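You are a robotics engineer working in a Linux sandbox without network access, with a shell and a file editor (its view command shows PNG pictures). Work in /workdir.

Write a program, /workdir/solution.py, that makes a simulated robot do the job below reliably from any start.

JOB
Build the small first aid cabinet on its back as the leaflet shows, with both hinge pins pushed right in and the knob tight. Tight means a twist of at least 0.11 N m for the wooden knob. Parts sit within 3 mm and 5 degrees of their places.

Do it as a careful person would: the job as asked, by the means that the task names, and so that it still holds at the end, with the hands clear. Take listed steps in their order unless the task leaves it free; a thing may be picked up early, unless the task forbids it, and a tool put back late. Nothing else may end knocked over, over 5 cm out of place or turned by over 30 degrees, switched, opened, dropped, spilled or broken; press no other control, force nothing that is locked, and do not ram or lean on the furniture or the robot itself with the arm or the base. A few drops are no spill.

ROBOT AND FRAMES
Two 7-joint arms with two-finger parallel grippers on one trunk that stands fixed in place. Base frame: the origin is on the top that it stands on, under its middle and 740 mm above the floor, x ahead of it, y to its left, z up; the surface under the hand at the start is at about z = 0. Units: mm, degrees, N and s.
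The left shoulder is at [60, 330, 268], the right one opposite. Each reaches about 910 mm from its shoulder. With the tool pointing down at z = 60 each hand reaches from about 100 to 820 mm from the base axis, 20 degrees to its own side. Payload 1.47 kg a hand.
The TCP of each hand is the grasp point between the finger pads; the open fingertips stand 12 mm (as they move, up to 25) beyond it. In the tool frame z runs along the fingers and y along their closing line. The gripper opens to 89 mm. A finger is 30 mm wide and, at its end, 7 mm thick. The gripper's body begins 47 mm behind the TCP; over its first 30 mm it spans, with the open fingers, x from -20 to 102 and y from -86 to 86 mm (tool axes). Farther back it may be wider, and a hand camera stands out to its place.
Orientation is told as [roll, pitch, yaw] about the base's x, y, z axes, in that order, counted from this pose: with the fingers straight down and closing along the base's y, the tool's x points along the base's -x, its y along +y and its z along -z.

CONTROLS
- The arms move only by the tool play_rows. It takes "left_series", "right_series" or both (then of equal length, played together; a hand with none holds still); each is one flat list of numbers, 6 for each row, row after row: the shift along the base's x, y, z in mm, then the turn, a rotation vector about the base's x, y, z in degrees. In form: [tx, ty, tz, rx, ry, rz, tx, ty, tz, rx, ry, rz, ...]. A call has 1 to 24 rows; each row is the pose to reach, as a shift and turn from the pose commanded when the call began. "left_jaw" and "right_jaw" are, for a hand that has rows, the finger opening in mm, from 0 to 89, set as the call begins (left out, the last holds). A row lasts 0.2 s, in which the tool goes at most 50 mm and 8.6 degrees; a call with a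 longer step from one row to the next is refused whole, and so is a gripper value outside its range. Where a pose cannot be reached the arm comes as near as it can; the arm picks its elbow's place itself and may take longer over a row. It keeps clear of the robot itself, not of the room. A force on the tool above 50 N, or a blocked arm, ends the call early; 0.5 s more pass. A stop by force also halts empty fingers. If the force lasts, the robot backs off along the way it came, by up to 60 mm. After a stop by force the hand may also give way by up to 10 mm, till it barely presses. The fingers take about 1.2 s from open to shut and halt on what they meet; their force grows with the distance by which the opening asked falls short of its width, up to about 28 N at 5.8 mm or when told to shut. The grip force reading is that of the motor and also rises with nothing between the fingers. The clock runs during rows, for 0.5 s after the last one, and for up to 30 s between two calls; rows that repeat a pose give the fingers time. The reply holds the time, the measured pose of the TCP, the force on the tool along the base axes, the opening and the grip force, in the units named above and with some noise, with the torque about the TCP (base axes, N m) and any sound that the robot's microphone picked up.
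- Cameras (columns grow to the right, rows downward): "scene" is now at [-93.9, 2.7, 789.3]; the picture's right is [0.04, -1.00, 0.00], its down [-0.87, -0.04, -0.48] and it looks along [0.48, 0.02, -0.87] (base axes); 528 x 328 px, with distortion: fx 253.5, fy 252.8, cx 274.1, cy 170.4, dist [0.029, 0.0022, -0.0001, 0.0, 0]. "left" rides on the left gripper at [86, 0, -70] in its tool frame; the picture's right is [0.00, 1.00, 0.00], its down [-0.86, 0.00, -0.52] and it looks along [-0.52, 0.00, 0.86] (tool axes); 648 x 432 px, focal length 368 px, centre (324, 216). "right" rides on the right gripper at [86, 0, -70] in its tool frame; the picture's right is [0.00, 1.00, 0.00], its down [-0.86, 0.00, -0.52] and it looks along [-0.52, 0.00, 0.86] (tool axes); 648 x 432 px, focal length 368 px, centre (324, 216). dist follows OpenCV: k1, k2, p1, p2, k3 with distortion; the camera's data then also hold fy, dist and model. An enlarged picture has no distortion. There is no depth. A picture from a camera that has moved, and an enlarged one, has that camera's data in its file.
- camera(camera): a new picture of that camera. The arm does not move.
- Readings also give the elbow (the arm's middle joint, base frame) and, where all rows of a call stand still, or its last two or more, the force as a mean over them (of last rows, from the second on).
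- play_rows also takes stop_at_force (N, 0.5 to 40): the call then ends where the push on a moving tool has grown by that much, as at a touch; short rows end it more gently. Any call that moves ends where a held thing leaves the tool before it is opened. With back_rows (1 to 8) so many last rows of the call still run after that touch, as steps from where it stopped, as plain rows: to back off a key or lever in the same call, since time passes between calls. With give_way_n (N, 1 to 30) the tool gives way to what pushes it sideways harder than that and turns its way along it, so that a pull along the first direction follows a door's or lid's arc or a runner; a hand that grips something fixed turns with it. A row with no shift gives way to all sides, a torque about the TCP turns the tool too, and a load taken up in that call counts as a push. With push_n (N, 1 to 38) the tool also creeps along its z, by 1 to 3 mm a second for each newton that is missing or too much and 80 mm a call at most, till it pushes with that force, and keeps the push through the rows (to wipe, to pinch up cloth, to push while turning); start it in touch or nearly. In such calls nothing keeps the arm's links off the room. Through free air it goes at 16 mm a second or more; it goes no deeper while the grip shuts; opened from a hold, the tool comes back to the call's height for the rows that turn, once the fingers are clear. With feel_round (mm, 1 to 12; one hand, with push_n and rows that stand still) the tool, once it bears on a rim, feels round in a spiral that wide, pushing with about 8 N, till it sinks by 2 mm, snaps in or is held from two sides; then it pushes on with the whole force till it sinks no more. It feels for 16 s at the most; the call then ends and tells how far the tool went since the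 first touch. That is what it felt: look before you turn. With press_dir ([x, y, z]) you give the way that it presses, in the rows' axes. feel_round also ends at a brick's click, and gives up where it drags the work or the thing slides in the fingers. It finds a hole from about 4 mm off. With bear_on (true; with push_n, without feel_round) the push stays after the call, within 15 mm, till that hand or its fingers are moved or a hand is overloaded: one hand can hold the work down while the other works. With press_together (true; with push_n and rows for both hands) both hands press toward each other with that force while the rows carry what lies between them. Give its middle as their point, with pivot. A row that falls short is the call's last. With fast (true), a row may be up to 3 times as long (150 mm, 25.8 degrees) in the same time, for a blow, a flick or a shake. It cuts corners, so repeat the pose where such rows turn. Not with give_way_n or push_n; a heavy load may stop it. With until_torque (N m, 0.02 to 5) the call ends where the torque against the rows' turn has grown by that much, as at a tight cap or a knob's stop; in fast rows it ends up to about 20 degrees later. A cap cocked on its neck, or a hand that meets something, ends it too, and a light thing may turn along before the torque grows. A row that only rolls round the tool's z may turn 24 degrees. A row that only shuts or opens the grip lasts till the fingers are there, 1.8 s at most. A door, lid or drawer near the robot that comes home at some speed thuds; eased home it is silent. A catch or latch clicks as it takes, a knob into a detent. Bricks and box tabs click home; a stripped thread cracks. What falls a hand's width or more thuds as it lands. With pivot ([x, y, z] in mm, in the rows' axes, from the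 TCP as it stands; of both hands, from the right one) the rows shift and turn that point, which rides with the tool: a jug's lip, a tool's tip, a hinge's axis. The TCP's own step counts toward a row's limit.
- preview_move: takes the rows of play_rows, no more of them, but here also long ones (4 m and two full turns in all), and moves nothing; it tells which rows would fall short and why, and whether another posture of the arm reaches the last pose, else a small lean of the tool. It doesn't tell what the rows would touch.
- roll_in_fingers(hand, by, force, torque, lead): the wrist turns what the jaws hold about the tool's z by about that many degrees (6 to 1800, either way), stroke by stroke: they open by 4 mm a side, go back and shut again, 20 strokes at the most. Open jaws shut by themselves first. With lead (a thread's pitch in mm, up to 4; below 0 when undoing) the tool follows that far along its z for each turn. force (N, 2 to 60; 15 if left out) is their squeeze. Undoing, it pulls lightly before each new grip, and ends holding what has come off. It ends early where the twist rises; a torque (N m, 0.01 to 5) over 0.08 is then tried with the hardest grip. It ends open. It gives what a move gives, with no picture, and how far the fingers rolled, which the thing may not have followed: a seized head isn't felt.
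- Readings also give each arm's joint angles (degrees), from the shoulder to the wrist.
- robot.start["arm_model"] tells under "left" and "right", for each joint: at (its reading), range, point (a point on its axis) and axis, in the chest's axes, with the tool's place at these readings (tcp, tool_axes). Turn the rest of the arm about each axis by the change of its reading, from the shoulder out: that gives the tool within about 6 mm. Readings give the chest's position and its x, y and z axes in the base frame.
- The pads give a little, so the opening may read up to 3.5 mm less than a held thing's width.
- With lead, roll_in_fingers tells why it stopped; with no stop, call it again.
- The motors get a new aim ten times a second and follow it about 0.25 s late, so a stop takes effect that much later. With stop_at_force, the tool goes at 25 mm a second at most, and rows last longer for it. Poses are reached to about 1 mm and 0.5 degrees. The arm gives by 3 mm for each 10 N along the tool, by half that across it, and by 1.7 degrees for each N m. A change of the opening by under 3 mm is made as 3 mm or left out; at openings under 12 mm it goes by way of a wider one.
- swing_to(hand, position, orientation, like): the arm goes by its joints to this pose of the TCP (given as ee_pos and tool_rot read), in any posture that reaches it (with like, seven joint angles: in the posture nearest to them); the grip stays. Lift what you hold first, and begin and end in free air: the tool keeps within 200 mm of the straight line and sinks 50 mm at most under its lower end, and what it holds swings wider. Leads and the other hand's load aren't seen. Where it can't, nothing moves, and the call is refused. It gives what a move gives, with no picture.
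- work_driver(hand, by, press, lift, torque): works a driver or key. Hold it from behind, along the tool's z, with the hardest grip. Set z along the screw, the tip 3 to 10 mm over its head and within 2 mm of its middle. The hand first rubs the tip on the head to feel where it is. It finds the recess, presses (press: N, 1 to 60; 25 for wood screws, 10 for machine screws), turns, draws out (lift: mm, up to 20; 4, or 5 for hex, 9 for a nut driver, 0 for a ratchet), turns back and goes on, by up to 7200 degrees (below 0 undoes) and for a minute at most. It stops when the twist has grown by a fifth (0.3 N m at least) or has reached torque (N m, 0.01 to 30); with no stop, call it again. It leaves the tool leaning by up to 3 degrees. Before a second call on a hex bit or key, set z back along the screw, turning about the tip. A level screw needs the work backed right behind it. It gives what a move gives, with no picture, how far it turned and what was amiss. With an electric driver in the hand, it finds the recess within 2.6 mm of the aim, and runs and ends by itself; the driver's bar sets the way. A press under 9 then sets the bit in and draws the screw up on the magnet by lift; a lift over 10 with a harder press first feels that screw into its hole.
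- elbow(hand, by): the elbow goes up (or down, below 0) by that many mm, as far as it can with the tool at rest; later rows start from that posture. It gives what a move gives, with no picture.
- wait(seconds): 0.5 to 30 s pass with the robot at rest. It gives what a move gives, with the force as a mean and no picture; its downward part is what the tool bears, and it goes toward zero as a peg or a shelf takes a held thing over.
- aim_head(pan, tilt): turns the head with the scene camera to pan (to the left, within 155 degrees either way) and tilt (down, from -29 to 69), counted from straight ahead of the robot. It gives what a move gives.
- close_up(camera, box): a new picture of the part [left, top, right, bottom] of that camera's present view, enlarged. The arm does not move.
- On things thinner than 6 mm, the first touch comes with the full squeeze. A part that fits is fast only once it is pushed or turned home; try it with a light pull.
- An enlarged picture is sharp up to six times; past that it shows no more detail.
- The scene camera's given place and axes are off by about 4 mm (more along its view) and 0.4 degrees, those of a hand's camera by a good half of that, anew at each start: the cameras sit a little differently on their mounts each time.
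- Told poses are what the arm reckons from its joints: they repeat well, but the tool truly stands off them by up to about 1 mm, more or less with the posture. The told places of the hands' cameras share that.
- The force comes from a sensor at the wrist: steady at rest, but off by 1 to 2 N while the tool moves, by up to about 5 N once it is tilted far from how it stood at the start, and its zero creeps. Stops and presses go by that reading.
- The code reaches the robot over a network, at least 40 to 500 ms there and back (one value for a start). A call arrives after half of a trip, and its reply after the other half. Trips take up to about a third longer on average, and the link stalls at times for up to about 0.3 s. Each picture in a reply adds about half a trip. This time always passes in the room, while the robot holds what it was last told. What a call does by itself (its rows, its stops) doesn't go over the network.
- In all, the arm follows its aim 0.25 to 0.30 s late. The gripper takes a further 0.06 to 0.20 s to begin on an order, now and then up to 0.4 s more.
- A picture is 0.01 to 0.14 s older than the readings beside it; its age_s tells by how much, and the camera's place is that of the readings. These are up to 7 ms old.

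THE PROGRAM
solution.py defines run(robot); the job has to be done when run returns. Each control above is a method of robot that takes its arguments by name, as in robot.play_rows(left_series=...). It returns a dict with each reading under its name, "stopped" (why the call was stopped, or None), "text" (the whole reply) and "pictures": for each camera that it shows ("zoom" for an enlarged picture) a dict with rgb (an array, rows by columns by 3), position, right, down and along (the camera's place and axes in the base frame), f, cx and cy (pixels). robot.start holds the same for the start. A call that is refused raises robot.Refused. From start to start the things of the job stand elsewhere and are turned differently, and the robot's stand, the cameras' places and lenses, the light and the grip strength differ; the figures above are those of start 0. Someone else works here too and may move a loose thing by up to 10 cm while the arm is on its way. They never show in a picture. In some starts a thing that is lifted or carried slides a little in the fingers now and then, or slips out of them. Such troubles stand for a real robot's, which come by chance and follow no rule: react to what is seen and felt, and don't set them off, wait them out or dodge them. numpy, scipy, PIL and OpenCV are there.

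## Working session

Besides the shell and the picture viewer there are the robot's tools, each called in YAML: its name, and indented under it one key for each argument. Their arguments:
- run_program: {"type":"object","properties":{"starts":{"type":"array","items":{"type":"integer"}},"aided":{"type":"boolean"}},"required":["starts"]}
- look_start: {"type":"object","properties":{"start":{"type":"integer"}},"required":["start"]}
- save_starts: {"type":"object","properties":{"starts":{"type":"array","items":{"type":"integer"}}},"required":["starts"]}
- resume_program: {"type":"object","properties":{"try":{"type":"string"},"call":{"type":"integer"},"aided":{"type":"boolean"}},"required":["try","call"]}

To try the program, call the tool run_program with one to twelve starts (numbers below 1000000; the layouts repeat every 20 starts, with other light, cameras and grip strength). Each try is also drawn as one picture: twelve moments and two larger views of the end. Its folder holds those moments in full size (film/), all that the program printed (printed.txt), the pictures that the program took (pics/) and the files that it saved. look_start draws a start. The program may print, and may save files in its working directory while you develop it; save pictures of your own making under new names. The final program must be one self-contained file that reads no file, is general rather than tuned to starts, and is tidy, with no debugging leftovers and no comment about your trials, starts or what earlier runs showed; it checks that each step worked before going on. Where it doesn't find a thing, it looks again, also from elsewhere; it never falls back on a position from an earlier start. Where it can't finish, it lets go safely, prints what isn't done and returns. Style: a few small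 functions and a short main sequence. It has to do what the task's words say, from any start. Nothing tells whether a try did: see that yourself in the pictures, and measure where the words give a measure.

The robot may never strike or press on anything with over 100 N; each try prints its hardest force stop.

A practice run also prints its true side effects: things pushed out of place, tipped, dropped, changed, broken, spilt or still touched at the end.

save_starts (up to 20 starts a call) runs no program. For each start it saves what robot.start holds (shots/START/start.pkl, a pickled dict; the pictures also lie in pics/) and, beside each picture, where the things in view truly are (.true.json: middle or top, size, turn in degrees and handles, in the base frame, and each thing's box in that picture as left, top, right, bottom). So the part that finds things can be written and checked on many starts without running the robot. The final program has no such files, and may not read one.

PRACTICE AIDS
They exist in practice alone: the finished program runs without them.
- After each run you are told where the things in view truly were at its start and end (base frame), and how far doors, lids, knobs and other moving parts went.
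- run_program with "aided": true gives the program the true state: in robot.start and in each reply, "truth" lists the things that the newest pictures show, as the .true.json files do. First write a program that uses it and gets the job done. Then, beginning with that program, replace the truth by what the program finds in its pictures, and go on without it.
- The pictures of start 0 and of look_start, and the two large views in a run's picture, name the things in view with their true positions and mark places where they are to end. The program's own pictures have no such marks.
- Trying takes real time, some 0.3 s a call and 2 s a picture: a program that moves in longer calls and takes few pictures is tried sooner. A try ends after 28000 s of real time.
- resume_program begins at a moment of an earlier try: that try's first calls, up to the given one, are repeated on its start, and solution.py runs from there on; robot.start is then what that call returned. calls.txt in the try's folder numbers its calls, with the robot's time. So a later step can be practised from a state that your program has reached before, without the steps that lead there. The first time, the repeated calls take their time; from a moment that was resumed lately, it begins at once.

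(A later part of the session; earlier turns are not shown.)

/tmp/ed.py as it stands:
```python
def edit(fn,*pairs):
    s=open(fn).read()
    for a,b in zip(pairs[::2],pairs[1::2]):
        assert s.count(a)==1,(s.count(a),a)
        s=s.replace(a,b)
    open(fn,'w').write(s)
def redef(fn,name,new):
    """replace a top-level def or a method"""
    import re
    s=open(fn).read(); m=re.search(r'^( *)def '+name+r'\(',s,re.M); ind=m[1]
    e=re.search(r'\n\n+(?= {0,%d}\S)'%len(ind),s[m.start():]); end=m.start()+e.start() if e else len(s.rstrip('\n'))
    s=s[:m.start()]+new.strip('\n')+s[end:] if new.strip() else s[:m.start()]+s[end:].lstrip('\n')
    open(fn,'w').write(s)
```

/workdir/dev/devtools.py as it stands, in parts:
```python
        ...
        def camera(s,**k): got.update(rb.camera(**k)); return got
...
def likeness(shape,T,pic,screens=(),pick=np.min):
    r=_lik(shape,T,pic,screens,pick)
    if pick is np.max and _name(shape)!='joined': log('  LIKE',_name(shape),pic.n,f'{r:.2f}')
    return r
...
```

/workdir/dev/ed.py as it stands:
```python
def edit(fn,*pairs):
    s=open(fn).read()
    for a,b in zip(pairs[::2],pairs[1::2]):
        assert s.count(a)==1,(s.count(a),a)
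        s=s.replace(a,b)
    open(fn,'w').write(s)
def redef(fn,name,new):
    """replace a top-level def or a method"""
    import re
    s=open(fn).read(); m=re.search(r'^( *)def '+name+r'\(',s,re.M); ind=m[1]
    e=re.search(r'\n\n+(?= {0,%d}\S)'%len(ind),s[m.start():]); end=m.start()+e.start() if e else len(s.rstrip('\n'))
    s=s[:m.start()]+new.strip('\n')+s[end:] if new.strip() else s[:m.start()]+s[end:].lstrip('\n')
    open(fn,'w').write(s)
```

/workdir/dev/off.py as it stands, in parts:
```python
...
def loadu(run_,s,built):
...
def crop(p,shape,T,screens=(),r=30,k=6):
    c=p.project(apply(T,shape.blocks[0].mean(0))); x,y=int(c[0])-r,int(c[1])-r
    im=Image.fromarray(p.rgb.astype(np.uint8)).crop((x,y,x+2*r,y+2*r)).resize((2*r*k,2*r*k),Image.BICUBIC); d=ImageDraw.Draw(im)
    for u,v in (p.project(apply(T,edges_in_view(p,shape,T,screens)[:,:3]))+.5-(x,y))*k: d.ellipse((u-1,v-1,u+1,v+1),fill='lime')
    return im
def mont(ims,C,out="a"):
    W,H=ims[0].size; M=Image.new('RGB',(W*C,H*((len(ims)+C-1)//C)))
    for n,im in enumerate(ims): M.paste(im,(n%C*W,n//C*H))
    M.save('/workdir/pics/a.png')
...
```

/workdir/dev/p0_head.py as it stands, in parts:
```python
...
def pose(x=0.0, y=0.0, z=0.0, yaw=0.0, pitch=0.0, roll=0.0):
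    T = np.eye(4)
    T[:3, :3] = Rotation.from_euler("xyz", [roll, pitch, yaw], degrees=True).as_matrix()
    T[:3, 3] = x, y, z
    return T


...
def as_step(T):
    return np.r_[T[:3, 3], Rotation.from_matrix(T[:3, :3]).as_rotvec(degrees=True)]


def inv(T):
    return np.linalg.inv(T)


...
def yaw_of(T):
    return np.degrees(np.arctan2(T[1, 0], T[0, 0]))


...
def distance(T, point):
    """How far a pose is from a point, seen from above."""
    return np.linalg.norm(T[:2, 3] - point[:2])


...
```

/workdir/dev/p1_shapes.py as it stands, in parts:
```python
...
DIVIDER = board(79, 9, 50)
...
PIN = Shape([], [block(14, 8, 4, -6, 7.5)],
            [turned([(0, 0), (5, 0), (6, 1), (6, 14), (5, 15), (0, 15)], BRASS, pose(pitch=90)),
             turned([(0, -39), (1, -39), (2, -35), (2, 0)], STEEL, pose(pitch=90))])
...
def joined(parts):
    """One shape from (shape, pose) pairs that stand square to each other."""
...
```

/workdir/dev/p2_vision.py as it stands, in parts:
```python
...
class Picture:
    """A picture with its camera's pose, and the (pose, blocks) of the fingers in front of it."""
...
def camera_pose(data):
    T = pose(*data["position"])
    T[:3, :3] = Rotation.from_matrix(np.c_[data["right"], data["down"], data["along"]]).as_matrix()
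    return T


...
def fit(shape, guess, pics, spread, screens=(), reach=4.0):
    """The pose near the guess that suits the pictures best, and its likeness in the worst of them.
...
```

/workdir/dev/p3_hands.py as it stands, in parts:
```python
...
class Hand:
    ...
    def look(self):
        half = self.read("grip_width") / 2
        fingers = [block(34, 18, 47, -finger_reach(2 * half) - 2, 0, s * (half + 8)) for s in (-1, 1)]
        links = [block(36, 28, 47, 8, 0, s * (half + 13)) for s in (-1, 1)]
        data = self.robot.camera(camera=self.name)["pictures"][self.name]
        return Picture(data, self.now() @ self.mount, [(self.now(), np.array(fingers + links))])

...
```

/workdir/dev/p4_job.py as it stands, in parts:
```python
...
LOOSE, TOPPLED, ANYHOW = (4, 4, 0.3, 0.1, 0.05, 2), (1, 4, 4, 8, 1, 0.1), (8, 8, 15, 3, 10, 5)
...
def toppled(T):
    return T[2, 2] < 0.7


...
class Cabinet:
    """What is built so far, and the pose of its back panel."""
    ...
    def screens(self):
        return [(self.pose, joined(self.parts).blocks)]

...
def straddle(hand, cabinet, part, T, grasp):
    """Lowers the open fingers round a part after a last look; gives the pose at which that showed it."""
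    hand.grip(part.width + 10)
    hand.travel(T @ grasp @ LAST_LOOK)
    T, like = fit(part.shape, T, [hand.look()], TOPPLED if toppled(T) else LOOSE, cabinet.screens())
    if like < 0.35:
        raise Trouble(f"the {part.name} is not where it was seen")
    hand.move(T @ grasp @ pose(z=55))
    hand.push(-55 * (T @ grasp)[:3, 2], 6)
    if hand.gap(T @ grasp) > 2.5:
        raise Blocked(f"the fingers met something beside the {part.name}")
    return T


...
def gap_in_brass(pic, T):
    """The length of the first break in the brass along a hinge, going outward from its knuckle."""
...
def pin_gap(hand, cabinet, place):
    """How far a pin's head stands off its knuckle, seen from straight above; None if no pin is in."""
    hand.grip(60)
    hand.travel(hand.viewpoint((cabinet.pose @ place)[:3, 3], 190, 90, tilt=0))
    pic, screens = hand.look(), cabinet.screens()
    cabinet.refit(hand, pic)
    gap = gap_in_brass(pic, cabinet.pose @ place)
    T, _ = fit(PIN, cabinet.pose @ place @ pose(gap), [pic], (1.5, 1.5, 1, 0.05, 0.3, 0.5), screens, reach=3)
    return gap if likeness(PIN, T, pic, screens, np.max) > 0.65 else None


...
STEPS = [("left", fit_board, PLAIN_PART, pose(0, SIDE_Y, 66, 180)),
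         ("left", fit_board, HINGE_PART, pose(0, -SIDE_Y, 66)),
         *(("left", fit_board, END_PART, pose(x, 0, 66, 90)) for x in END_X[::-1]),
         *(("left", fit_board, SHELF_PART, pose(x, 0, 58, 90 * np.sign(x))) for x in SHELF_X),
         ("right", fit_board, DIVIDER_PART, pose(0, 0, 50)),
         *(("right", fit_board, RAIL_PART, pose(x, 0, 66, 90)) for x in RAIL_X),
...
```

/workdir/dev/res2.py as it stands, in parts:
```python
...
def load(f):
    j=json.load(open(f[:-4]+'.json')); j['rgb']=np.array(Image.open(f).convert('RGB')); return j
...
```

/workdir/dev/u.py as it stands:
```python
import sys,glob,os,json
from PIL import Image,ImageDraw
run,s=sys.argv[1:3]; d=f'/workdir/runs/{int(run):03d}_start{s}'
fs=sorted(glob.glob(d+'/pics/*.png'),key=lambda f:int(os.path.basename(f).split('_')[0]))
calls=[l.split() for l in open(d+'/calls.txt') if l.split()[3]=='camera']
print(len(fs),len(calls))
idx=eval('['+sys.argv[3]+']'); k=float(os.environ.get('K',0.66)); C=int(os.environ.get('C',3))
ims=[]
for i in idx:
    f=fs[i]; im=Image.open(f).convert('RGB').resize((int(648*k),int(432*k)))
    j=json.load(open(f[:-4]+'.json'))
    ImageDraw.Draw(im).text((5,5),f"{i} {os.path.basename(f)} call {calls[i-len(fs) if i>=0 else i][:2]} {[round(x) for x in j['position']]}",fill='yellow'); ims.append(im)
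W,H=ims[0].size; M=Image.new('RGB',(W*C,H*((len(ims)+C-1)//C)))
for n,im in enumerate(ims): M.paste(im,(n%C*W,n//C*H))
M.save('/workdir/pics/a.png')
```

View /workdir/pics/a.png

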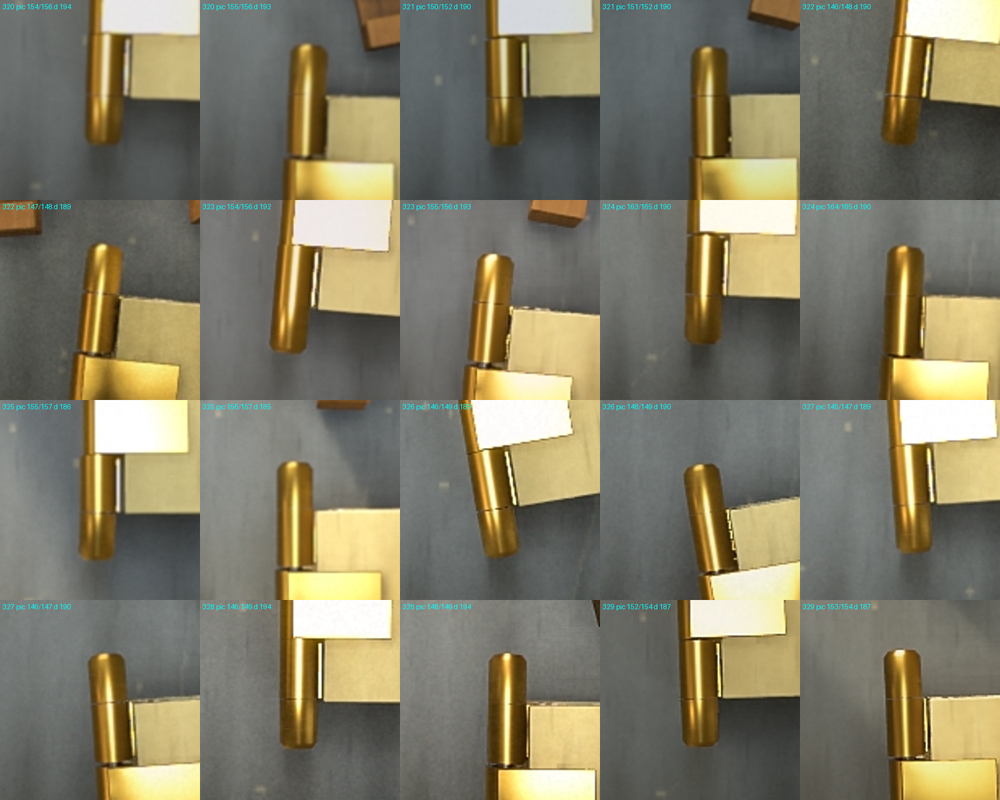

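```bash
cd /workdir/dev; n=0; for a in "320 102,103,111,112,113,114" "321 102,103,104,105,106,107" "323 104,105,144,145,146,147" "324 83,84,85,86,87,88" "325 81,82,83,84,85,86" "325 107,108,109,110,111,112" "329 100,101,102,103,104,105"; do set -- $a; K=0.36 C=6 python3 u.py 72 $1 "$2" >/dev/null; n=$((n+1)); cp ../pics/a.png /tmp/r$n.png; done; python3 - <<'E'
from PIL import Image
ims=[Image.open(f'/tmp/r{i}.png') for i in range(1,8)]
M=Image.new('RGB',(ims[0].width,sum(i.height for i in ims)))
for n,i in enumerate(ims): M.paste(i,(0,n*i.height))
M.save('/workdir/pics/a.png')
E
```

```text
(no output)
```

View /workdir/pics/a.png

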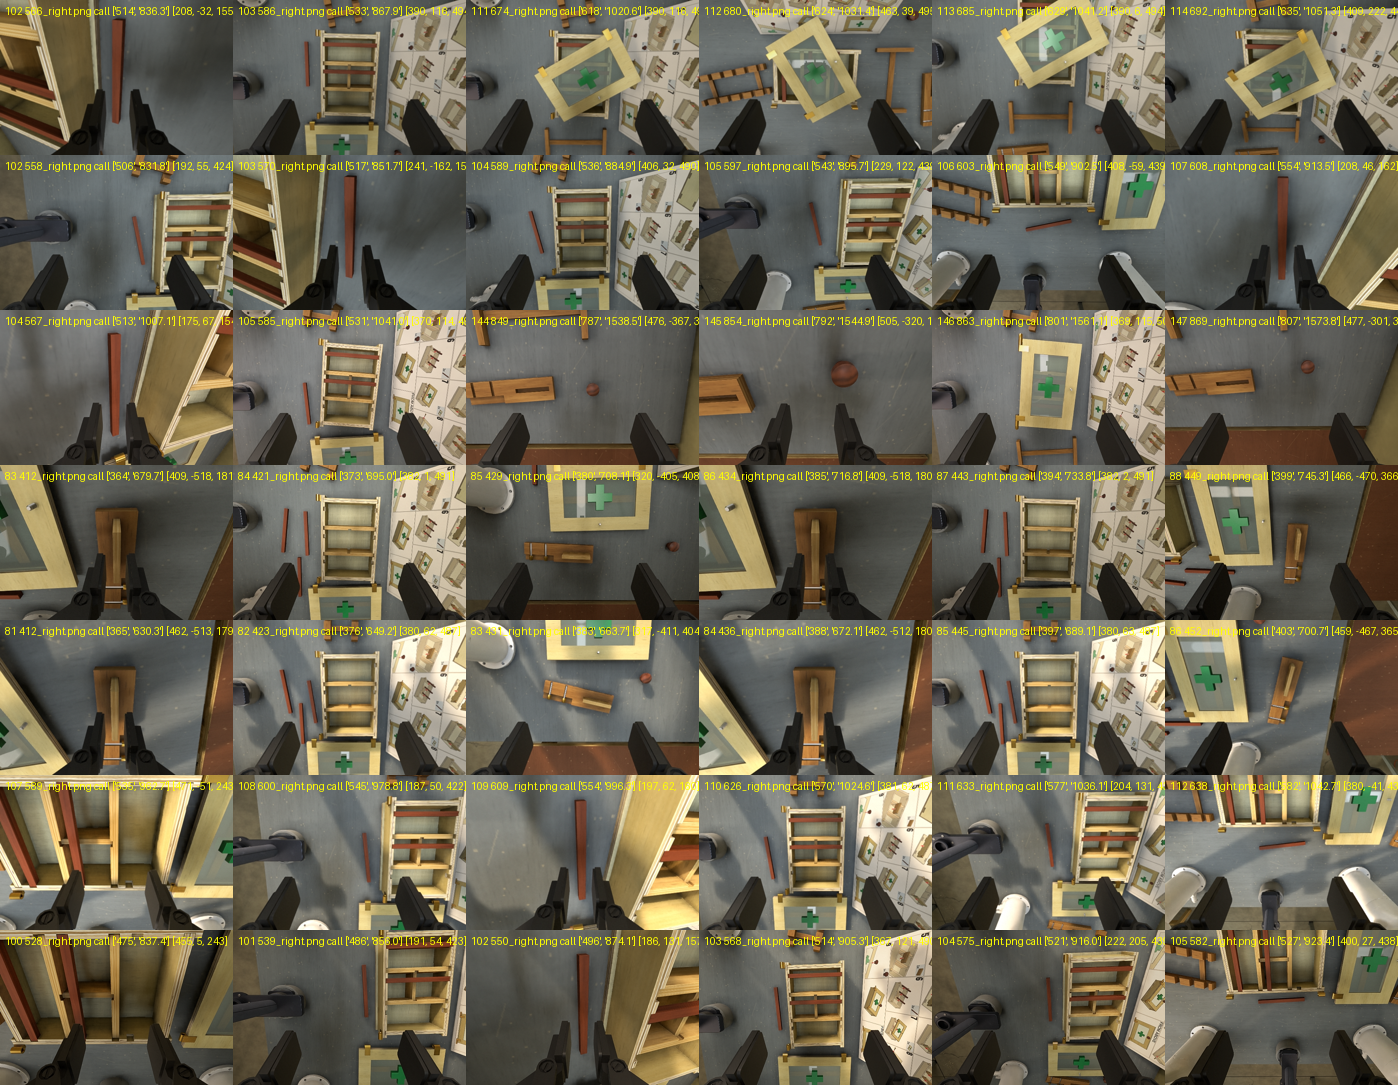

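```bash
cd /workdir/dev; cat off.py; sed -n 1,150p p2_vision.py; sed -n 360,374p ../runs/072_start324/calls.txt | tr '\n' ';'; echo; sed -n 363,377p ../runs/072_start325/calls.txt | tr '\n' ';'
```

```text
# offline helpers for unaided runs
import sys,glob,os,json,subprocess,numpy as np
from PIL import Image,ImageDraw
exec(''.join(open(f).read() for f in 'p0_head.py p1_shapes.py p2_vision.py p3_hands.py p4_job.py'.split()))
np.set_printoptions(precision=2,suppress=True,linewidth=200)
def loadu(run_,s,built):
    subprocess.run(['python3','res2.py',str(run_),str(s),str(built)],capture_output=True)
    ns=dict(globals()); exec(open('state.py').read(),ns)
    class R: start=None
    l,r,c=ns['restored'](R); d=f'/workdir/runs/{run_:03d}_start{s}'
    fs=sorted(glob.glob(d+'/pics/*.png'),key=lambda f:int(os.path.basename(f).split('_')[0]))
    tool=np.diag([-1.,1,-1,1]); told=np.eye(4); told[:3,3]=86,0,-70
    told[:3,:3]=np.c_[[0,1,0],[-np.cos(np.radians(31)),0,-np.sin(np.radians(31))],[-np.sin(np.radians(31)),0,np.cos(np.radians(31))]]
    def P(i,h=44.4):
        f=fs[i]; j=json.load(open(f[:-4]+'.json')); j['rgb']=np.array(Image.open(f).convert('RGB'))
        now=camera_pose(j)@inv(tool@told)
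        fingers=[block(34,18,47,-14,0,s*(h+8)) for s in (-1,1)]+[block(36,28,47,8,0,s*(h+13)) for s in (-1,1)]
        return Picture(j,now@(l if 'left' in f else r).mount,[(now,np.array(fingers))])
    return P,c
def crop(p,shape,T,screens=(),r=30,k=6):
    c=p.project(apply(T,shape.blocks[0].mean(0))); x,y=int(c[0])-r,int(c[1])-r
    im=Image.fromarray(p.rgb.astype(np.uint8)).crop((x,y,x+2*r,y+2*r)).resize((2*r*k,2*r*k),Image.BICUBIC); d=ImageDraw.Draw(im)
    for u,v in (p.project(apply(T,edges_in_view(p,shape,T,screens)[:,:3]))+.5-(x,y))*k: d.ellipse((u-1,v-1,u+1,v+1),fill='lime')
    return im
def mont(ims,C,out="a"):
    W,H=ims[0].size; M=Image.new('RGB',(W*C,H*((len(ims)+C-1)//C)))
    for n,im in enumerate(ims): M.paste(im,(n%C*W,n//C*H))
    M.save('/workdir/pics/a.png')
import pickle
HERE='/workdir/dev'
def overlay(p,shape,T,screens=(),k=1,im=None):
    im=im or Image.fromarray(p.rgb.astype(np.uint8)).resize((int(648*k),int(432*k))); d=ImageDraw.Draw(im)
    for u,v in (p.project(apply(T,edges_in_view(p,shape,T,screens)[:,:3]))+.5)*k: d.ellipse((u-.7,v-.7,u+.7,v+.7),fill='lime')
    return im

# ---------------------------------------------------------------- seeing

class Picture:
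    """A picture with its camera's pose, and the (pose, blocks) of the fingers in front of it."""

    def __init__(self, data, camera, screens=()):
        self.rgb = data["rgb"].astype(np.float32)
        self.f, self.centre = data["f"], np.array([data["cx"], data["cy"]]) - 0.5
        self.camera, self.screens = camera, list(screens)

    def project(self, points):
        p = apply(inv(self.camera), points)
        return self.centre + self.f * p[..., :2] / np.maximum(p[..., 2:], 1)

    def colours(self, uv):
        return cv2.remap(self.rgb, uv.astype(np.float32), None, cv2.INTER_LINEAR, borderMode=cv2.BORDER_REPLICATE)

    def shows(self, points, screens=()):
        """Which of the points are in the picture and behind none of the blocks."""
        uv = self.project(points)
        clear = np.all((uv > 3) & (uv < np.array(self.rgb.shape[1::-1]) - 4), axis=1)
        for T, blocks in [*self.screens, *screens]:
            eye = apply(inv(T), self.camera[:3, 3])
            rays = apply(inv(T), points) - eye + 1e-9
            ends = (blocks - eye)[:, :, None] / rays
            enter, leave = ends.min(1).max(2), ends.max(1).min(2)
            clear &= ~np.any((enter < leave) & (leave > 0) & (enter < 1 - 1.5 / np.linalg.norm(rays, axis=1)), axis=0)
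        return clear


def camera_pose(data):
    T = pose(*data["position"])
    T[:3, :3] = Rotation.from_matrix(np.c_[data["right"], data["down"], data["along"]]).as_matrix()
    return T


def edges_in_view(pic, shape, T, screens):
    rows = shape.seen_from(apply(inv(T), pic.camera[:3, 3]))
    return rows[pic.shows(apply(T, rows[:, :3]), [(T, shape.blocks), *screens])]


def likeness(shape, T, pic, screens=(), pick=np.min):
    """The share of the lengthwise or of the crosswise edges, as picked, that show where the pose has them."""
    rows = edges_in_view(pic, shape, T, screens)
    if not len(rows):
        return 0.0
    across = rows[:, None, :3] + np.array([-2.1, -1.4, -0.7, 0.7, 1.4, 2.1])[:, None] * rows[:, None, 6:9]
    colours = pic.colours(pic.project(apply(T, across)))
    values = np.einsum("nsc,nc->ns", colours, rows[:, 9:])
    step = (values[:, :3].mean(1) - values[:, 3:].mean(1)) / (colours[:, :3].mean((1, 2)) + 40)
    facing = rows[:, 6:8] ** 2
    return pick(np.clip(step / 0.15, 0, 1) @ facing / (facing.sum(0) + 0.5))


def match_edges(pic, shape, T, reach, screens):
    """For the shape's edge points in view: the point, the outward normal in the picture,
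    the pixels by which the edge truly lies farther out, and its contrast."""
    rows = edges_in_view(pic, shape, T, screens)
    if not len(rows):
        return np.zeros((0, 3)), np.zeros((0, 2)), np.zeros(0), np.zeros(0)
    points = apply(T, rows[:, :3])
    uv = pic.project(points)
    along, out = (pic.project(apply(T, rows[:, :3] + rows[:, k:k + 3])) - uv for k in (3, 6))
    normal = unit(along)[:, ::-1] * (1, -1)
    normal *= np.where(np.sum(normal * out, 1) < 0, -1, 1)[:, None]
    width = np.clip(reach * pic.f / np.linalg.norm(points - pic.camera[:3, 3], axis=1), 2, 30)
    steps = np.arange(-width.max() - 4, width.max() + 4, 0.5)
    lines = uv[:, None] + steps[:, None] * normal[:, None]
    colours = sum(pic.colours(lines + k * along[:, None]) for k in (-0.8, -0.4, 0, 0.4, 0.8)) / 5
    drop, light_drop = (-cv2.GaussianBlur(np.gradient(np.einsum("nsc,nc->ns", c, rows[:, 9:]), axis=1), (0, 1), 1.2)
                        for c in (7 * colours, colours ** 2.4))
    peak = (drop[:, 1:-1] >= drop[:, :-2]) & (drop[:, 1:-1] > drop[:, 2:]) & (abs(steps[1:-1]) < width[:, None] + 0.5)
    merit = np.where(peak, drop[:, 1:-1], 0) * np.exp(-0.5 * (steps[1:-1] / width[:, None]) ** 2)
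    i, k = np.arange(len(rows)), merit.argmax(1) + 1
    contrast = np.where(merit.max(1) > 0, drop[i, k], 0)
    # A blurred edge is centred where the light, not the pixel value, falls fastest.
    k = np.clip(k, 3, len(steps) - 4)
    k += np.argmax([light_drop[i, k + j] for j in range(-2, 3)], axis=0) - 2
    before, top, after = (light_drop[i, k + j] for j in (-1, 0, 1))
    offset = steps[k] + 0.25 * np.clip((after - before) / np.maximum(2 * top - before - after, 1e-6), -1, 1)
    return points, normal, offset, contrast


def edge_slopes(pic, points, normal, frame):
    """How each edge point moves along its normal when the frame that carries it is nudged."""
    p = apply(inv(pic.camera), points)
    grad = np.c_[normal, -np.sum(normal * p[:, :2], 1) / p[:, 2]] * pic.f / p[:, 2:]
    grad = grad @ pic.camera[:3, :3].T @ frame[:3, :3]
    return np.c_[grad, np.radians(np.cross(apply(inv(frame), points), grad))]


def edge_weights(offset, contrast, slack):
    return np.clip((contrast - 5) / 25, 0, 1) / (1 + (offset / slack) ** 2) ** 2


def fit(shape, guess, pics, spread, screens=(), reach=4.0):
    """The pose near the guess that suits the pictures best, and its likeness in the worst of them.
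    spread is how far the guess may be off along and about its own axes."""
    T, bleed = guess, 0.0
    prior = np.diag(1 / np.r_[spread, 0.1] ** 2)
    for now in np.geomspace(reach, 0.5, 9):
        H, g = prior.copy(), -prior @ np.r_[as_step(inv(guess) @ T), bleed]
        for pic in pics:
            points, normal, offset, contrast = match_edges(pic, shape, T, now, screens)
            scale = pic.f / np.linalg.norm(points - pic.camera[:3, 3], axis=1)
            J = np.c_[edge_slopes(pic, points, normal, T), np.ones(len(points))]
            w = edge_weights(offset - bleed, contrast, np.maximum(0.8 * now * scale, 0.8))
            H += J.T @ (J * w[:, None])
            g += J.T @ (w * (offset - bleed))
        step = np.linalg.solve(H, g)
        T, bleed = T @ nudge(step[:6]), bleed + step[6]
    return T, min(likeness(shape, T, pic, screens) for pic in pics)


def search(shape, height, pic, count=8, cell=2.0, span=300):
    """Level poses at a given height where a picture shows outlines like the shape's."""
    eye, along = pic.camera[:3, 3], pic.camera[:3, 2]
    middle = eye + along * (height - eye[2]) / along[2]
    steps = np.arange(-span, span, cell)
    grid = middle + np.stack([*np.meshgrid(steps, steps), np.zeros((len(steps),) * 2)], -1)
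    colours = pic.colours(pic.project(grid))
    shown = pic.shows(grid.reshape(-1, 3)).reshape(grid.shape[:2])
    rows = shape.seen_from(np.array([0, 0, 400.0]))
    rows = rows[abs(rows[:, 2]) < 5]
    facing = unit(rows[:, 6:8]) ** 2
    weights = facing @ facing.sum(0) ** -0.7
    answers = {}
    for tint in set(map(tuple, rows[:, 9:])):
        slope = np.stack([cv2.Scharr(colours @ np.float32(tint), -1, *d) / 16 for d in ((1, 0), (0, 1))], -1)
        size = np.linalg.norm(slope, axis=-1)
        for k in range(24):
            answer = np.clip(-unit(slope) @ pose(yaw=15 * k)[:2, 0], 0, 1) ** 6 * size / (size + 20) * shown
            answers[tint, k] = np.pad(cv2.blur(answer.astype(np.float32), (2, 2)), 100)
    best, best_yaw = np.zeros((2, *shown.shape), np.float32)
    for yaw in np.arange(0, 360, np.clip(np.degrees(1.5 * cell / abs(rows[:, 0]).max()), 1.5, 15)):
        total = np.zeros_like(best)
        for row, weight in zip(carried(pose(yaw=yaw), rows), weights):
            j, i = np.round(row[:2] / cell).astype(int) + 100
            answer = answers[tuple(row[9:]), round(np.degrees(np.arctan2(row[7], row[6])) / 15) % 24]
            cv2.scaleAdd(answer[i:i + len(steps), j:j + len(steps)], weight, total, total)
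        best_yaw[total > best] = yaw
        best = np.maximum(best, total)
    peaks = np.argwhere(best == cv2.dilate(best, np.ones((13, 13))))
    return [pose(*grid[i, j], best_yaw[i, j]) for i, j in sorted(peaks, key=lambda p: -best[p[0], p[1]])[:count]]


def fit_mount(shape, guess, pics):
    """The error in the camera's pose that makes its pictures of one level shape agree, and that shape's pose."""
    T, error, told = guess, np.eye(4), [pic.camera for pic in pics]
360 671.9 s preview_move;361 674.0 s play_rows;362 677.7 s play_rows;363 679.3 s play_rows;364 679.7 s camera;365 681.1 s play_rows;366 684.8 s play_rows;367 686.2 s play_rows;368 688.3 s play_rows;369 688.6 s preview_move;370 691.9 s play_rows;371 693.2 s elbow;372 694.6 s play_rows;373 695.0 s camera;374 700.3 s play_rows;
363 628.4 s elbow;364 630.1 s play_rows;365 630.3 s camera;366 631.4 s elbow;367 632.8 s play_rows;368 633.8 s elbow;369 637.6 s play_rows;370 638.9 s play_rows;371 641.1 s play_rows;372 641.3 s preview_move;373 645.6 s play_rows;374 646.8 s elbow;375 649.0 s play_rows;376 649.2 s camera;377 654.5 s play_rows;
```

```bash
cd /workdir/dev; grep -h "FIT straddle DIVIDER" ../runs/0[56]*/log.txt | sed 's/.*like \([0-9.]*\).*/\1/' | sort -n | tr '\n' ' '; echo; for p in HINGE_SIDE PLAIN_SIDE END_BOARD SHELF RAIL DOOR PIN KNOB; do echo -n "$p: "; grep -h "FIT straddle $p" ../runs/0[56]*/log.txt | sed 's/.*like \([-0-9.]*\).*/\1/' | sort -n | head -14 | tr '\n' ' '; echo; done
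```

```text
0.23 0.44 0.45 0.46 0.46 0.46 0.46 0.46 0.46 0.46 0.46 0.46 0.49 0.52 0.55 0.63 0.64 0.73 0.86 0.89 0.91 0.91 0.91 0.91 0.92 0.92 0.92 0.92 0.92 0.92 0.92 0.92 0.92 0.92 0.92 0.92 0.92 0.92 0.92 
HINGE_SIDE: 0.89 0.93 0.94 0.96 0.97 0.97 0.97 0.97 0.97 0.97 0.97 0.97 0.97 0.97 
PLAIN_SIDE: 0.91 0.95 0.97 0.97 0.97 0.97 0.97 0.97 0.97 0.97 0.97 0.97 0.97 0.97 
END_BOARD: 0.47 0.47 0.47 0.47 0.47 0.48 0.52 0.53 0.54 0.59 0.62 0.64 0.66 0.68 
SHELF: 0.64 0.64 0.64 0.64 0.64 0.72 0.72 0.75 0.76 0.76 0.82 0.82 0.85 0.86 
RAIL: 0.01 0.03 0.75 0.76 0.94 0.94 0.94 0.94 0.94 0.94 0.94 0.94 0.94 0.94 
DOOR: 0.58 0.69 0.70 0.71 0.72 0.73 0.74 0.75 0.76 0.76 0.77 0.77 0.77 0.77 
PIN: 0.31 0.65 0.66 0.67 0.67 0.68 0.68 0.68 0.69 0.70 0.70 0.73 0.73 0.73 
KNOB: 0.02 0.41 0.41 0.43 0.47 0.73 0.76 0.76 0.76 0.77 0.77 0.77 0.78 0.78 
```

```bash
cd /workdir/dev; cat > z13.py <<'E'
from off import *
ims=[]
for run,s,idx,T0 in ((72,324,(83,86,90,91),pose(303,-513,55,-3)),(72,325,(81,84,88,89),pose(360,-489,55,-13))):
    P,c=loadu(run,s,6)
    for i in idx:
        p=P(i,9.5)
        if p.camera[2,3]>200: continue
        T,l=fit(DIVIDER,T0,[p],LOOSE)
        print(s,i,p.camera[:3,3],as_step(inv(T0)@T),round(l,2),round(likeness(DIVIDER,T,p,(),np.max),2))
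        ims.append(crop(p,DIVIDER,T,r=110,k=2).resize((400,400)))
mont(ims,3)
E
python3 z13.py
```

```text
324 83 [ 407.63 -518.13  181.83] [ 1.99 -0.55 -0.04  0.    0.    0.34] 0.24 0.98
324 86 [ 407.93 -519.03  181.03] [ 1.86 -0.46 -0.02  0.    0.    0.39] 0.34 0.99
324 90 [ 408.74 -518.53  179.94] [ 2.01 -0.39 -0.03 -0.    0.    0.41] 0.39 0.98
325 81 [ 464.55 -515.09  181.41] [-0.68 -0.4  -0.05 -0.   -0.    0.01] 0.33 0.93
325 84 [ 465.14 -514.29  182.01] [ 0.64 -0.22 -0.07 -0.   -0.    0.01] 0.34 0.93
325 88 [ 465.45 -514.77  181.33] [ 0.67 -0.29 -0.07 -0.   -0.    0.03] 0.47 0.94
325 89 [ 447.14 -511.4   161.4 ] [ 3.19 -2.02 -0.   -0.   -0.    1.78] 0.52 0.55
```

View /workdir/pics/a.png

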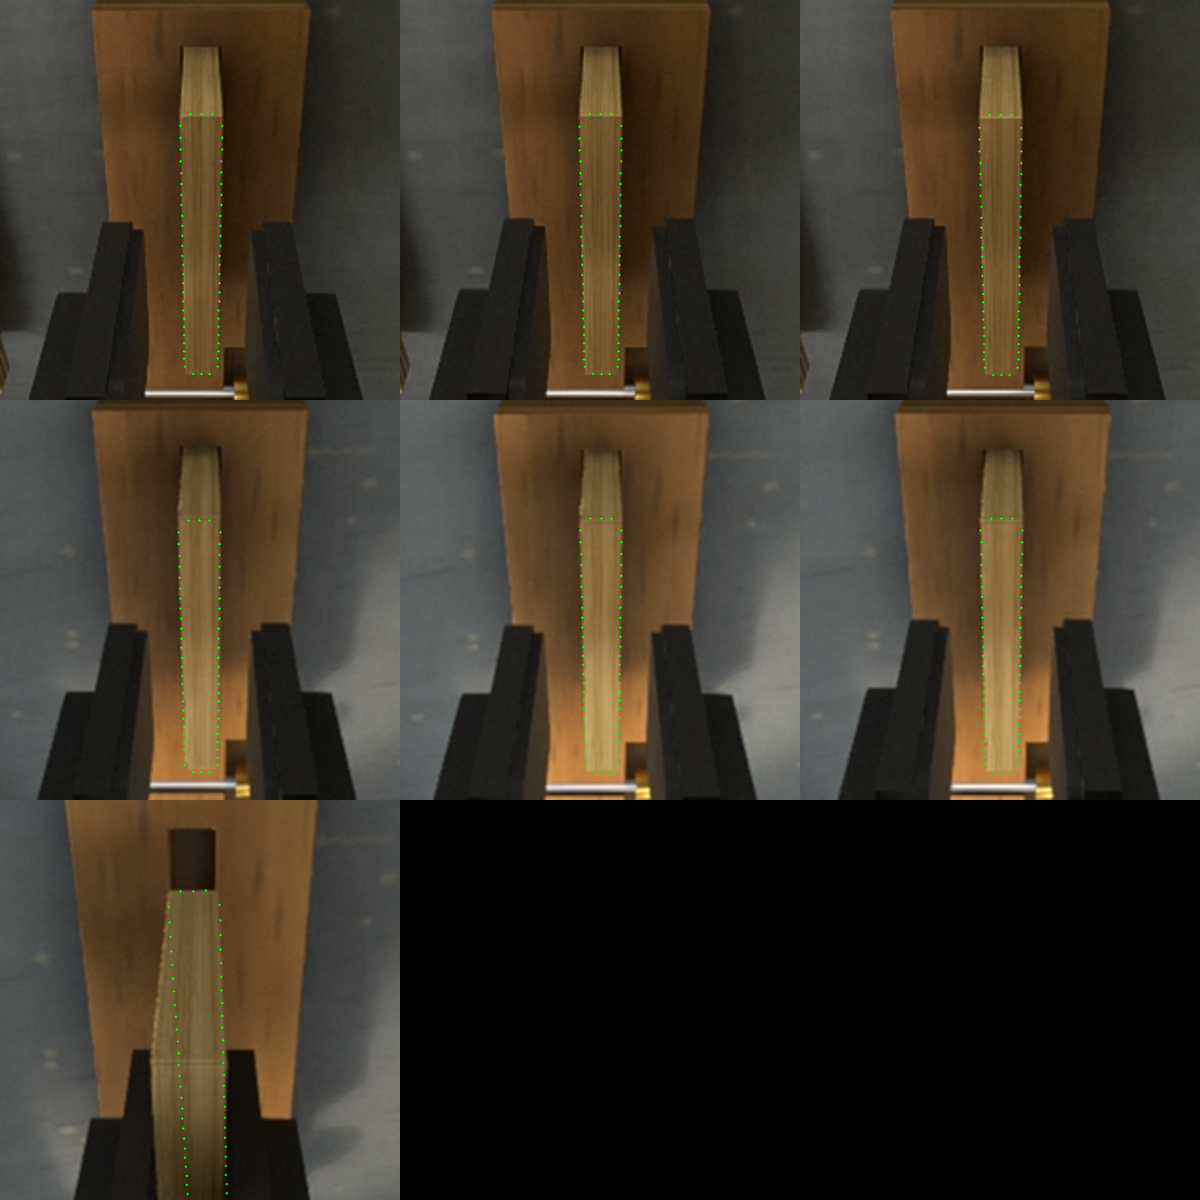

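```bash
cd /workdir/dev; cat > z14.py <<'E'
from off import *
out=[]
for d in sorted(glob.glob('/workdir/runs/0[4-7]*_start*')):
    if not os.path.exists(d+'/dump.pkl'): continue
    try: D=pickle.load(open(d+'/dump.pkl','rb'))
    except Exception: continue
    fs=sorted(glob.glob(d+'/pics/*.png'),key=lambda f:int(os.path.basename(f).split('_')[0]))
    fs=[f for f in fs if 'scene' not in f]
    for F in D['fits']:
        if F['who']!='straddle' or F['like']>0.55: continue
        q=D['pics'][F['n']]; k=F['n']-len(D['pics'])
        if -k>len(fs): continue
        j=json.load(open(fs[k][:-4]+'.json'))
        if np.linalg.norm(np.array(j['position'])-q['camera'][:3,3])>12: continue
        j['rgb']=np.array(Image.open(fs[k]).convert('RGB')); p=Picture(j,q['camera'],q['screens']); sh=globals()[F['shape']]
        a,b=(likeness(sh,F['T'],p,F['screens'],f) for f in (np.min,np.max))
        key={'DIVIDER':'divider','RAIL':'rail','KNOB':'wooden knob','PIN':'hinge pin','END_BOARD':'end board','SHELF':'shelf','DOOR':'cabinet door'}.get(F['shape'],'side')
        e=min([np.linalg.norm(np.array(x['centre'][:2])-F['T'][:2,3]) for x in q['truth'] or [] if key in x['name']],default=-1)
        out.append((F['shape'],round(a,2),round(b,2),round(e),os.path.basename(d)))
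for o in sorted(out):
    if o[0] in('DIVIDER','END_BOARD') and o[1]>0.43 and o[2]>0.85: continue
    print(*o)
print(len(out))
E
python3 z14.py
```

```text
DIVIDER 0.23 0.98 1 052_start61
END_BOARD 0.47 0.84 1 052_start79
KNOB 0.02 0.02 51 065_start157
KNOB 0.3 0.74 10 040_start31
KNOB 0.34 0.67 8 040_start31
KNOB 0.37 0.63 10 040_start31
KNOB 0.39 0.64 11 040_start31
KNOB 0.39 0.79 7 040_start31
KNOB 0.4 0.55 11 040_start31
KNOB 0.41 0.43 12 062_start211
KNOB 0.41 0.57 12 062_start211
KNOB 0.41 0.65 9 040_start31
KNOB 0.43 0.52 10 040_start31
KNOB 0.43 0.59 11 062_start211
KNOB 0.47 0.48 13 062_start211
KNOB 0.54 0.69 5 040_start31
PIN 0.31 0.45 292 055_start75
PIN 0.54 0.78 10 040_start27
RAIL 0.01 0.03 74 068_start174
RAIL 0.01 0.37 10 040_start32
RAIL 0.03 0.03 98 052_start79
RAIL 0.06 0.51 2 040_start32
RAIL 0.17 0.99 2 040_start16
RAIL 0.22 0.95 2 040_start20
RAIL 0.3 0.99 1 040_start20
RAIL 0.38 0.5 2 040_start32
RAIL 0.47 0.71 2 040_start32
RAIL 0.49 0.51 1 040_start32
63
```

```bash
cd /workdir/dev; cat > /tmp/e.py <<'E'
from ed import *
edit('p4_job.py','''    T, like = fit(part.shape, T, [hand.look()], TOPPLED if toppled(T) else LOOSE, cabinet.screens())
    if like < 0.35:
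''','''    pic, screens = hand.look(), cabinet.screens()
    T, like = fit(part.shape, T, [pic], TOPPLED if toppled(T) else LOOSE, screens)
    if like < 0.35 and likeness(part.shape, T, pic, screens, np.max) < 0.85:  # the short ends alone may be faint
''')
E
PYTHONPATH=/tmp python3 /tmp/e.py
L=$(ls ../runs/05[2-9]*/log.txt ../runs/06*/log.txt); echo $L | wc -w
grep -h TROUBLE $L | cut -c17- | sort | uniq -c | sort -rn | head -30
for p in PLAIN_SIDE HINGE_SIDE END_BOARD SHELF DIVIDER RAIL DOOR PIN KNOB; do echo -n "check $p: "; grep -h "LIKE $p" $L | awk '{print $NF}' | sort -n | head -9 | tr '\n' ' '; echo; done
for p in PANEL_CORNER DOOR; do echo -n "measure $p: "; grep -h "FIT measure_door $p" $L | sed 's/.*like \([-0-9.]*\).*/\1/' | sort -n | head -9 | tr '\n' ' '; echo; done
```

```text
48
     24 no hand can bring the rail from where it lies
     17 the fingers met something beside the hinge pin
     16 the knob has fallen over
     16 the door sits askew
     12 the cabinet is not to be seen
     11 the fingers missed the hinge pin
      5 the rail slipped out of the fingers
      5 the fingers missed the rail
      4 the fingers met something beside the knob
      3 the pin does not go in
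      3 the fingers met something beside the rail
      3 the door does not lie flat
      2 the right hand does not get through
      2 the rail is not where it was seen
      2 the pin does not go right in
      2 the hinge pin slipped out of the fingers
      2 the hinge pin is not in its place
      2 the door slipped out of the fingers
      2 no hand can bring the shelf from where it lies
      2 no hand can bring the knob from where it lies
      2 no hand can bring the hinge pin from where it lies
      1 the knob slipped out of the fingers
      1 the knob meets nothing
      1 the knob is not where it was seen
      1 the knob does not go in
      1 the hinge pin is not where it was seen
      1 the hinge pin does not get through
      1 the end board slipped out of the fingers
      1 the divider is not where it was seen
check PLAIN_SIDE: 0.95 0.97 0.97 0.97 0.97 0.97 0.97 0.97 0.97 
check HINGE_SIDE: 0.80 0.96 0.96 0.98 0.98 0.98 0.98 0.98 0.98 
check END_BOARD: 0.55 0.57 0.59 0.71 0.73 0.76 0.77 0.80 0.81 
check SHELF: 0.50 0.56 0.58 0.64 0.70 0.80 0.83 0.88 0.89 
check DIVIDER: 0.67 0.71 0.71 0.71 0.76 0.82 0.83 0.87 0.88 
check RAIL: 0.92 0.97 0.97 0.97 0.98 0.99 0.99 0.99 0.99 
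check DOOR: 0.84 0.85 0.86 0.87 0.88 0.88 0.88 0.90 0.90 
check PIN: 0.02 0.03 0.04 0.06 0.11 0.12 0.18 0.25 0.35 
check KNOB: 0.77 0.80 0.85 0.86 0.87 0.88 0.89 0.89 0.90 
measure PANEL_CORNER: 0.00 0.64 0.65 0.65 0.66 0.67 0.67 0.68 0.70 
measure DOOR: 0.00 0.10 0.77 0.79 0.95 0.95 0.96 0.96 0.97 
```

```bash
cd /workdir/dev; python3 - <<'E'
import glob,re,collections
R=collections.defaultdict(list)
for f in sorted(glob.glob('../runs/05[0-9]*/log.txt')+glob.glob('../runs/06*/log.txt')):
    cur=None
    for l in open(f):
        if '>> check' in l: cur=[]; R[l.split('check')[1].strip().split(' ',1)[1]].append((cur,f[8:-8]))
        elif '>>' in l or 'TROUBLE' in l or 'GAP' in l or (cur and cur[-1]>0.5): cur=None
        elif 'LIKE' in l and cur is not None: cur.append(float(l.split()[-1]))
for k,v in R.items(): print(k,len(v),sorted(x for x in v if x[0])[:6])
E
```

```text
knob 40 [([0.77], '052_start67'), ([0.8], '052_start61'), ([0.85], '065_start146'), ([0.86], '052_start60'), ([0.87], '057_start86'), ([0.88], '055_start66')]
plain side 38 [([0.95], '052_start63'), ([0.97], '052_start70'), ([0.97], '052_start72'), ([0.97], '055_start69'), ([0.97], '055_start75'), ([0.97], '055_start76')]
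hinge side 38 [([0.8], '052_start60'), ([0.96], '065_start137'), ([0.96], '068_start173'), ([0.98], '052_start61'), ([0.98], '052_start63'), ([0.98], '055_start69')]
end board 76 [([0.55], '065_start146'), ([0.57], '068_start146'), ([0.59], '065_start131'), ([0.71], '065_start151'), ([0.73], '052_start63'), ([0.76], '068_start160')]
shelf 78 [([0.5, 0.99], '057_start91'), ([0.56], '052_start72'), ([0.58], '052_start63'), ([0.64], '064_start212'), ([0.7], '057_start86'), ([0.8], '057_start95')]
divider 38 [([0.67], '055_start74'), ([0.71], '052_start60'), ([0.71], '052_start71'), ([0.71], '068_start165'), ([0.76], '055_start66'), ([0.82], '052_start61')]
rail 114 [([0.92], '052_start60'), ([0.97], '052_start61'), ([0.97], '065_start157'), ([0.97], '068_start179'), ([0.98], '055_start69'), ([0.99], '052_start60')]
door 38 [([0.84], '065_start122'), ([0.85], '065_start135'), ([0.86], '068_start165'), ([0.87], '052_start60'), ([0.88], '055_start74'), ([0.88], '057_start91')]
hinge pin 77 [([0.02, 0.18], '055_start75'), ([0.25, 0.35], '065_start126'), ([0.7], '065_start124'), ([0.72], '055_start78'), ([0.73], '052_start72'), ([0.73], '068_start179')]
```

```bash
cd /workdir/dev; grep -h -B1 " GAP " ../runs/06[78]*/log.txt | grep "LIKE PIN" | awk '{print $NF}' | sort -n | head -30 | tr '\n' ' '; echo; cat > z15.py <<'E'
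from off import *
ends={71:'310:384,21,-90 311:386,-48,-95 312:387,21,-86 313:405,-68,-97 314:366,15,-89 315:381,23,-92 316:392,35,-96 317:385,-54,-93 318:379,21,-94 319:314,-17,-90',72:'320:387,39,-91.6 321:403,-42,-89 322:399,5,-96 323:373,41,-95 324:381,-75,-92 325:384,-8,-90 326:399,50,-80 327:393,37,-86 328:371,39,-90 329:367,47,-88'}
for run,t in ends.items():
  for a in t.split():
    s,c=a.split(':'); x,y,yaw=map(float,c.split(','))
    d=f'/workdir/runs/{run:03d}_start{s}'
    fs=sorted(glob.glob(d+'/pics/*.png'),key=lambda f:int(os.path.basename(f).split('_')[0])); out=[]
    for i in range(len(fs)-45,len(fs)):
        j=json.load(open(fs[i][:-4]+'.json'))
        if j['along'][2]>-0.998 or not 260<j['position'][2]<285: continue
        j['rgb']=np.array(Image.open(fs[i]).convert('RGB')); p=Picture(j,camera_pose(j))
        cab=Cabinet(); cab.pose=pose(x,y,12,yaw); cab.parts+=[(st[2].shape,st[3]) for st in STEPS[:11]]
        place=min((STEPS[11][3],STEPS[12][3]),key=lambda U:distance(cab.pose@U,p.camera[:3,3]))
        for _ in range(2):
            T,_=fit(joined(cab.parts),cab.pose,[p],(3,3,.2,.05,.05,1)); cab.pose=pose(*T[:2,3],12,yaw_of(T))
        g=gap_in_brass(p,cab.pose@place); T,_=fit(PIN,cab.pose@place@pose(g),[p],(1.5,1.5,1,.05,.3,.5),cab.screens(),reach=3)
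        out.append(f'{g:.1f}/{likeness(PIN,T,p,cab.screens(),np.max):.2f}')
    print(s,*out)
E
python3 z15.py
```

```text
0.03 0.04 0.06 0.11 0.12 0.68 0.70 0.70 0.70 0.71 0.71 0.73 0.73 0.73 0.77 0.77 0.77 0.78 0.84 0.96 0.96 0.97 0.98 0.98 0.98 0.98 0.99 0.99 0.99 0.99 
310 3.1/0.99 0.0/0.96 5.5/0.99 0.0/0.73 0.4/0.90 0.0/0.96 0.0/0.79
311 0.0/0.31 0.0/0.95 9.7/0.99 0.0/0.79 0.5/0.98 0.0/0.79
312 6.5/1.00 0.0/0.89 5.8/0.99 0.0/0.72 0.0/0.98 0.0/0.79
313 5.5/1.00 0.0/0.85 4.5/0.99 0.0/0.77 0.0/0.91 0.0/0.76
314 13.5/0.99 0.0/0.93 13.8/0.99 0.0/0.77 0.0/0.88 0.0/0.77
315 3.0/0.98 0.0/0.95 3.7/0.99 0.0/0.76 0.0/0.96 0.0/0.78
316 4.1/1.00 0.0/0.97 7.1/0.99 0.0/0.77 0.0/0.97 0.0/0.97
317 5.1/1.00 0.0/0.95 9.4/0.97 0.0/0.79 0.0/0.96 0.0/0.77
318 3.8/1.00 0.0/0.96 45.3/0.07 4.4/0.99 0.0/0.79 0.0/0.96 0.1/0.73
319 5.5/1.00 0.0/0.92 4.0/1.00 0.0/0.74 0.4/0.92 0.0/0.97 0.2/0.88
320 5.3/1.00 0.0/0.97 6.9/1.00 0.0/0.79 0.0/0.97 0.0/0.95
321 5.8/1.00 0.0/0.97 5.1/0.99 0.0/0.78 0.0/0.96 0.0/0.79
322 3.5/1.00 0.0/0.97 7.0/1.00 0.0/0.75 0.0/0.95 0.0/0.97
323 4.0/1.00 0.0/0.96 12.1/0.99 0.0/0.77 0.4/0.97 0.0/0.96 0.0/0.94
324 5.6/1.00 0.0/0.95 6.1/0.99 0.0/0.72 0.0/0.96 0.0/0.77
325 2.9/0.99 0.0/0.99 4.3/0.99 0.0/0.72 0.0/0.94 0.0/0.74
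326 5.9/1.00 0.0/0.95 6.3/0.99 0.0/0.78 0.0/0.97 0.7/0.97 0.0/0.78
327 4.7/1.00 0.0/0.96 5.4/0.99 0.0/0.82 0.0/0.97 0.0/0.79
328 5.2/1.00 0.0/0.95 8.5/0.99 0.0/0.79 0.0/0.96 1.1/0.96 0.0/0.78
329 3.7/1.00 0.0/0.97 4.2/1.00 0.0/0.75 0.0/0.95 0.0/0.75
```

```bash
cd /workdir/dev; cat > z16.py <<'E'
from off import *
ims=[]
for run,a,which in ((71,'311:386,-48,-95',(0,1,3)),(71,'312:387,21,-86',(3,)),(71,'318:379,21,-94',(2,)),(72,'325:384,-8,-90',(3,)),(72,'324:381,-75,-92',(3,)),(71,'310:384,21,-90',(3,))):
    s,c=a.split(':'); x,y,yaw=map(float,c.split(','))
    d=f'/workdir/runs/{run:03d}_start{s}'
    fs=sorted(glob.glob(d+'/pics/*.png'),key=lambda f:int(os.path.basename(f).split('_')[0])); k=-1
    for i in range(len(fs)-45,len(fs)):
        j=json.load(open(fs[i][:-4]+'.json'))
        if j['along'][2]>-0.998 or not 260<j['position'][2]<285: continue
        k+=1
        if k not in which: continue
        j['rgb']=np.array(Image.open(fs[i]).convert('RGB')); p=Picture(j,camera_pose(j))
        cab=Cabinet(); cab.pose=pose(x,y,12,yaw); cab.parts+=[(st[2].shape,st[3]) for st in STEPS[:11]]
        place=min((STEPS[11][3],STEPS[12][3]),key=lambda U:distance(cab.pose@U,p.camera[:3,3]))
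        for _ in range(2):
            T,_=fit(joined(cab.parts),cab.pose,[p],(3,3,.2,.05,.05,1)); cab.pose=pose(*T[:2,3],12,yaw_of(T))
        g=gap_in_brass(p,cab.pose@place); T,_=fit(PIN,cab.pose@place@pose(g),[p],(1.5,1.5,1,.05,.3,.5),cab.screens(),reach=3)
        print(s,i,round(g,1),likeness(PIN,T,p,cab.screens(),lambda v:v),cab.pose[:2,3])
        ims.append(crop(p,PIN,T,cab.screens(),r=50,k=3))
mont(ims,4)
E
python3 z16.py
```

```text
311 133 0 [0.07 0.31] [382.69 -45.38]
311 134 0 [0.77 0.95] [390.73 -45.09]
311 154 0 [0.64 0.79] [389.29 -47.58]
312 139 0 [0.55 0.72] [388.66  21.65]
318 131 45.3 [0.07 0.03] [380.64  22.17]
325 148 0 [0.55 0.72] [380.94  -9.64]
324 155 0 [0.59 0.72] [380.83 -72.76]
310 139 0 [0.55 0.73] [386.78  17.57]
```

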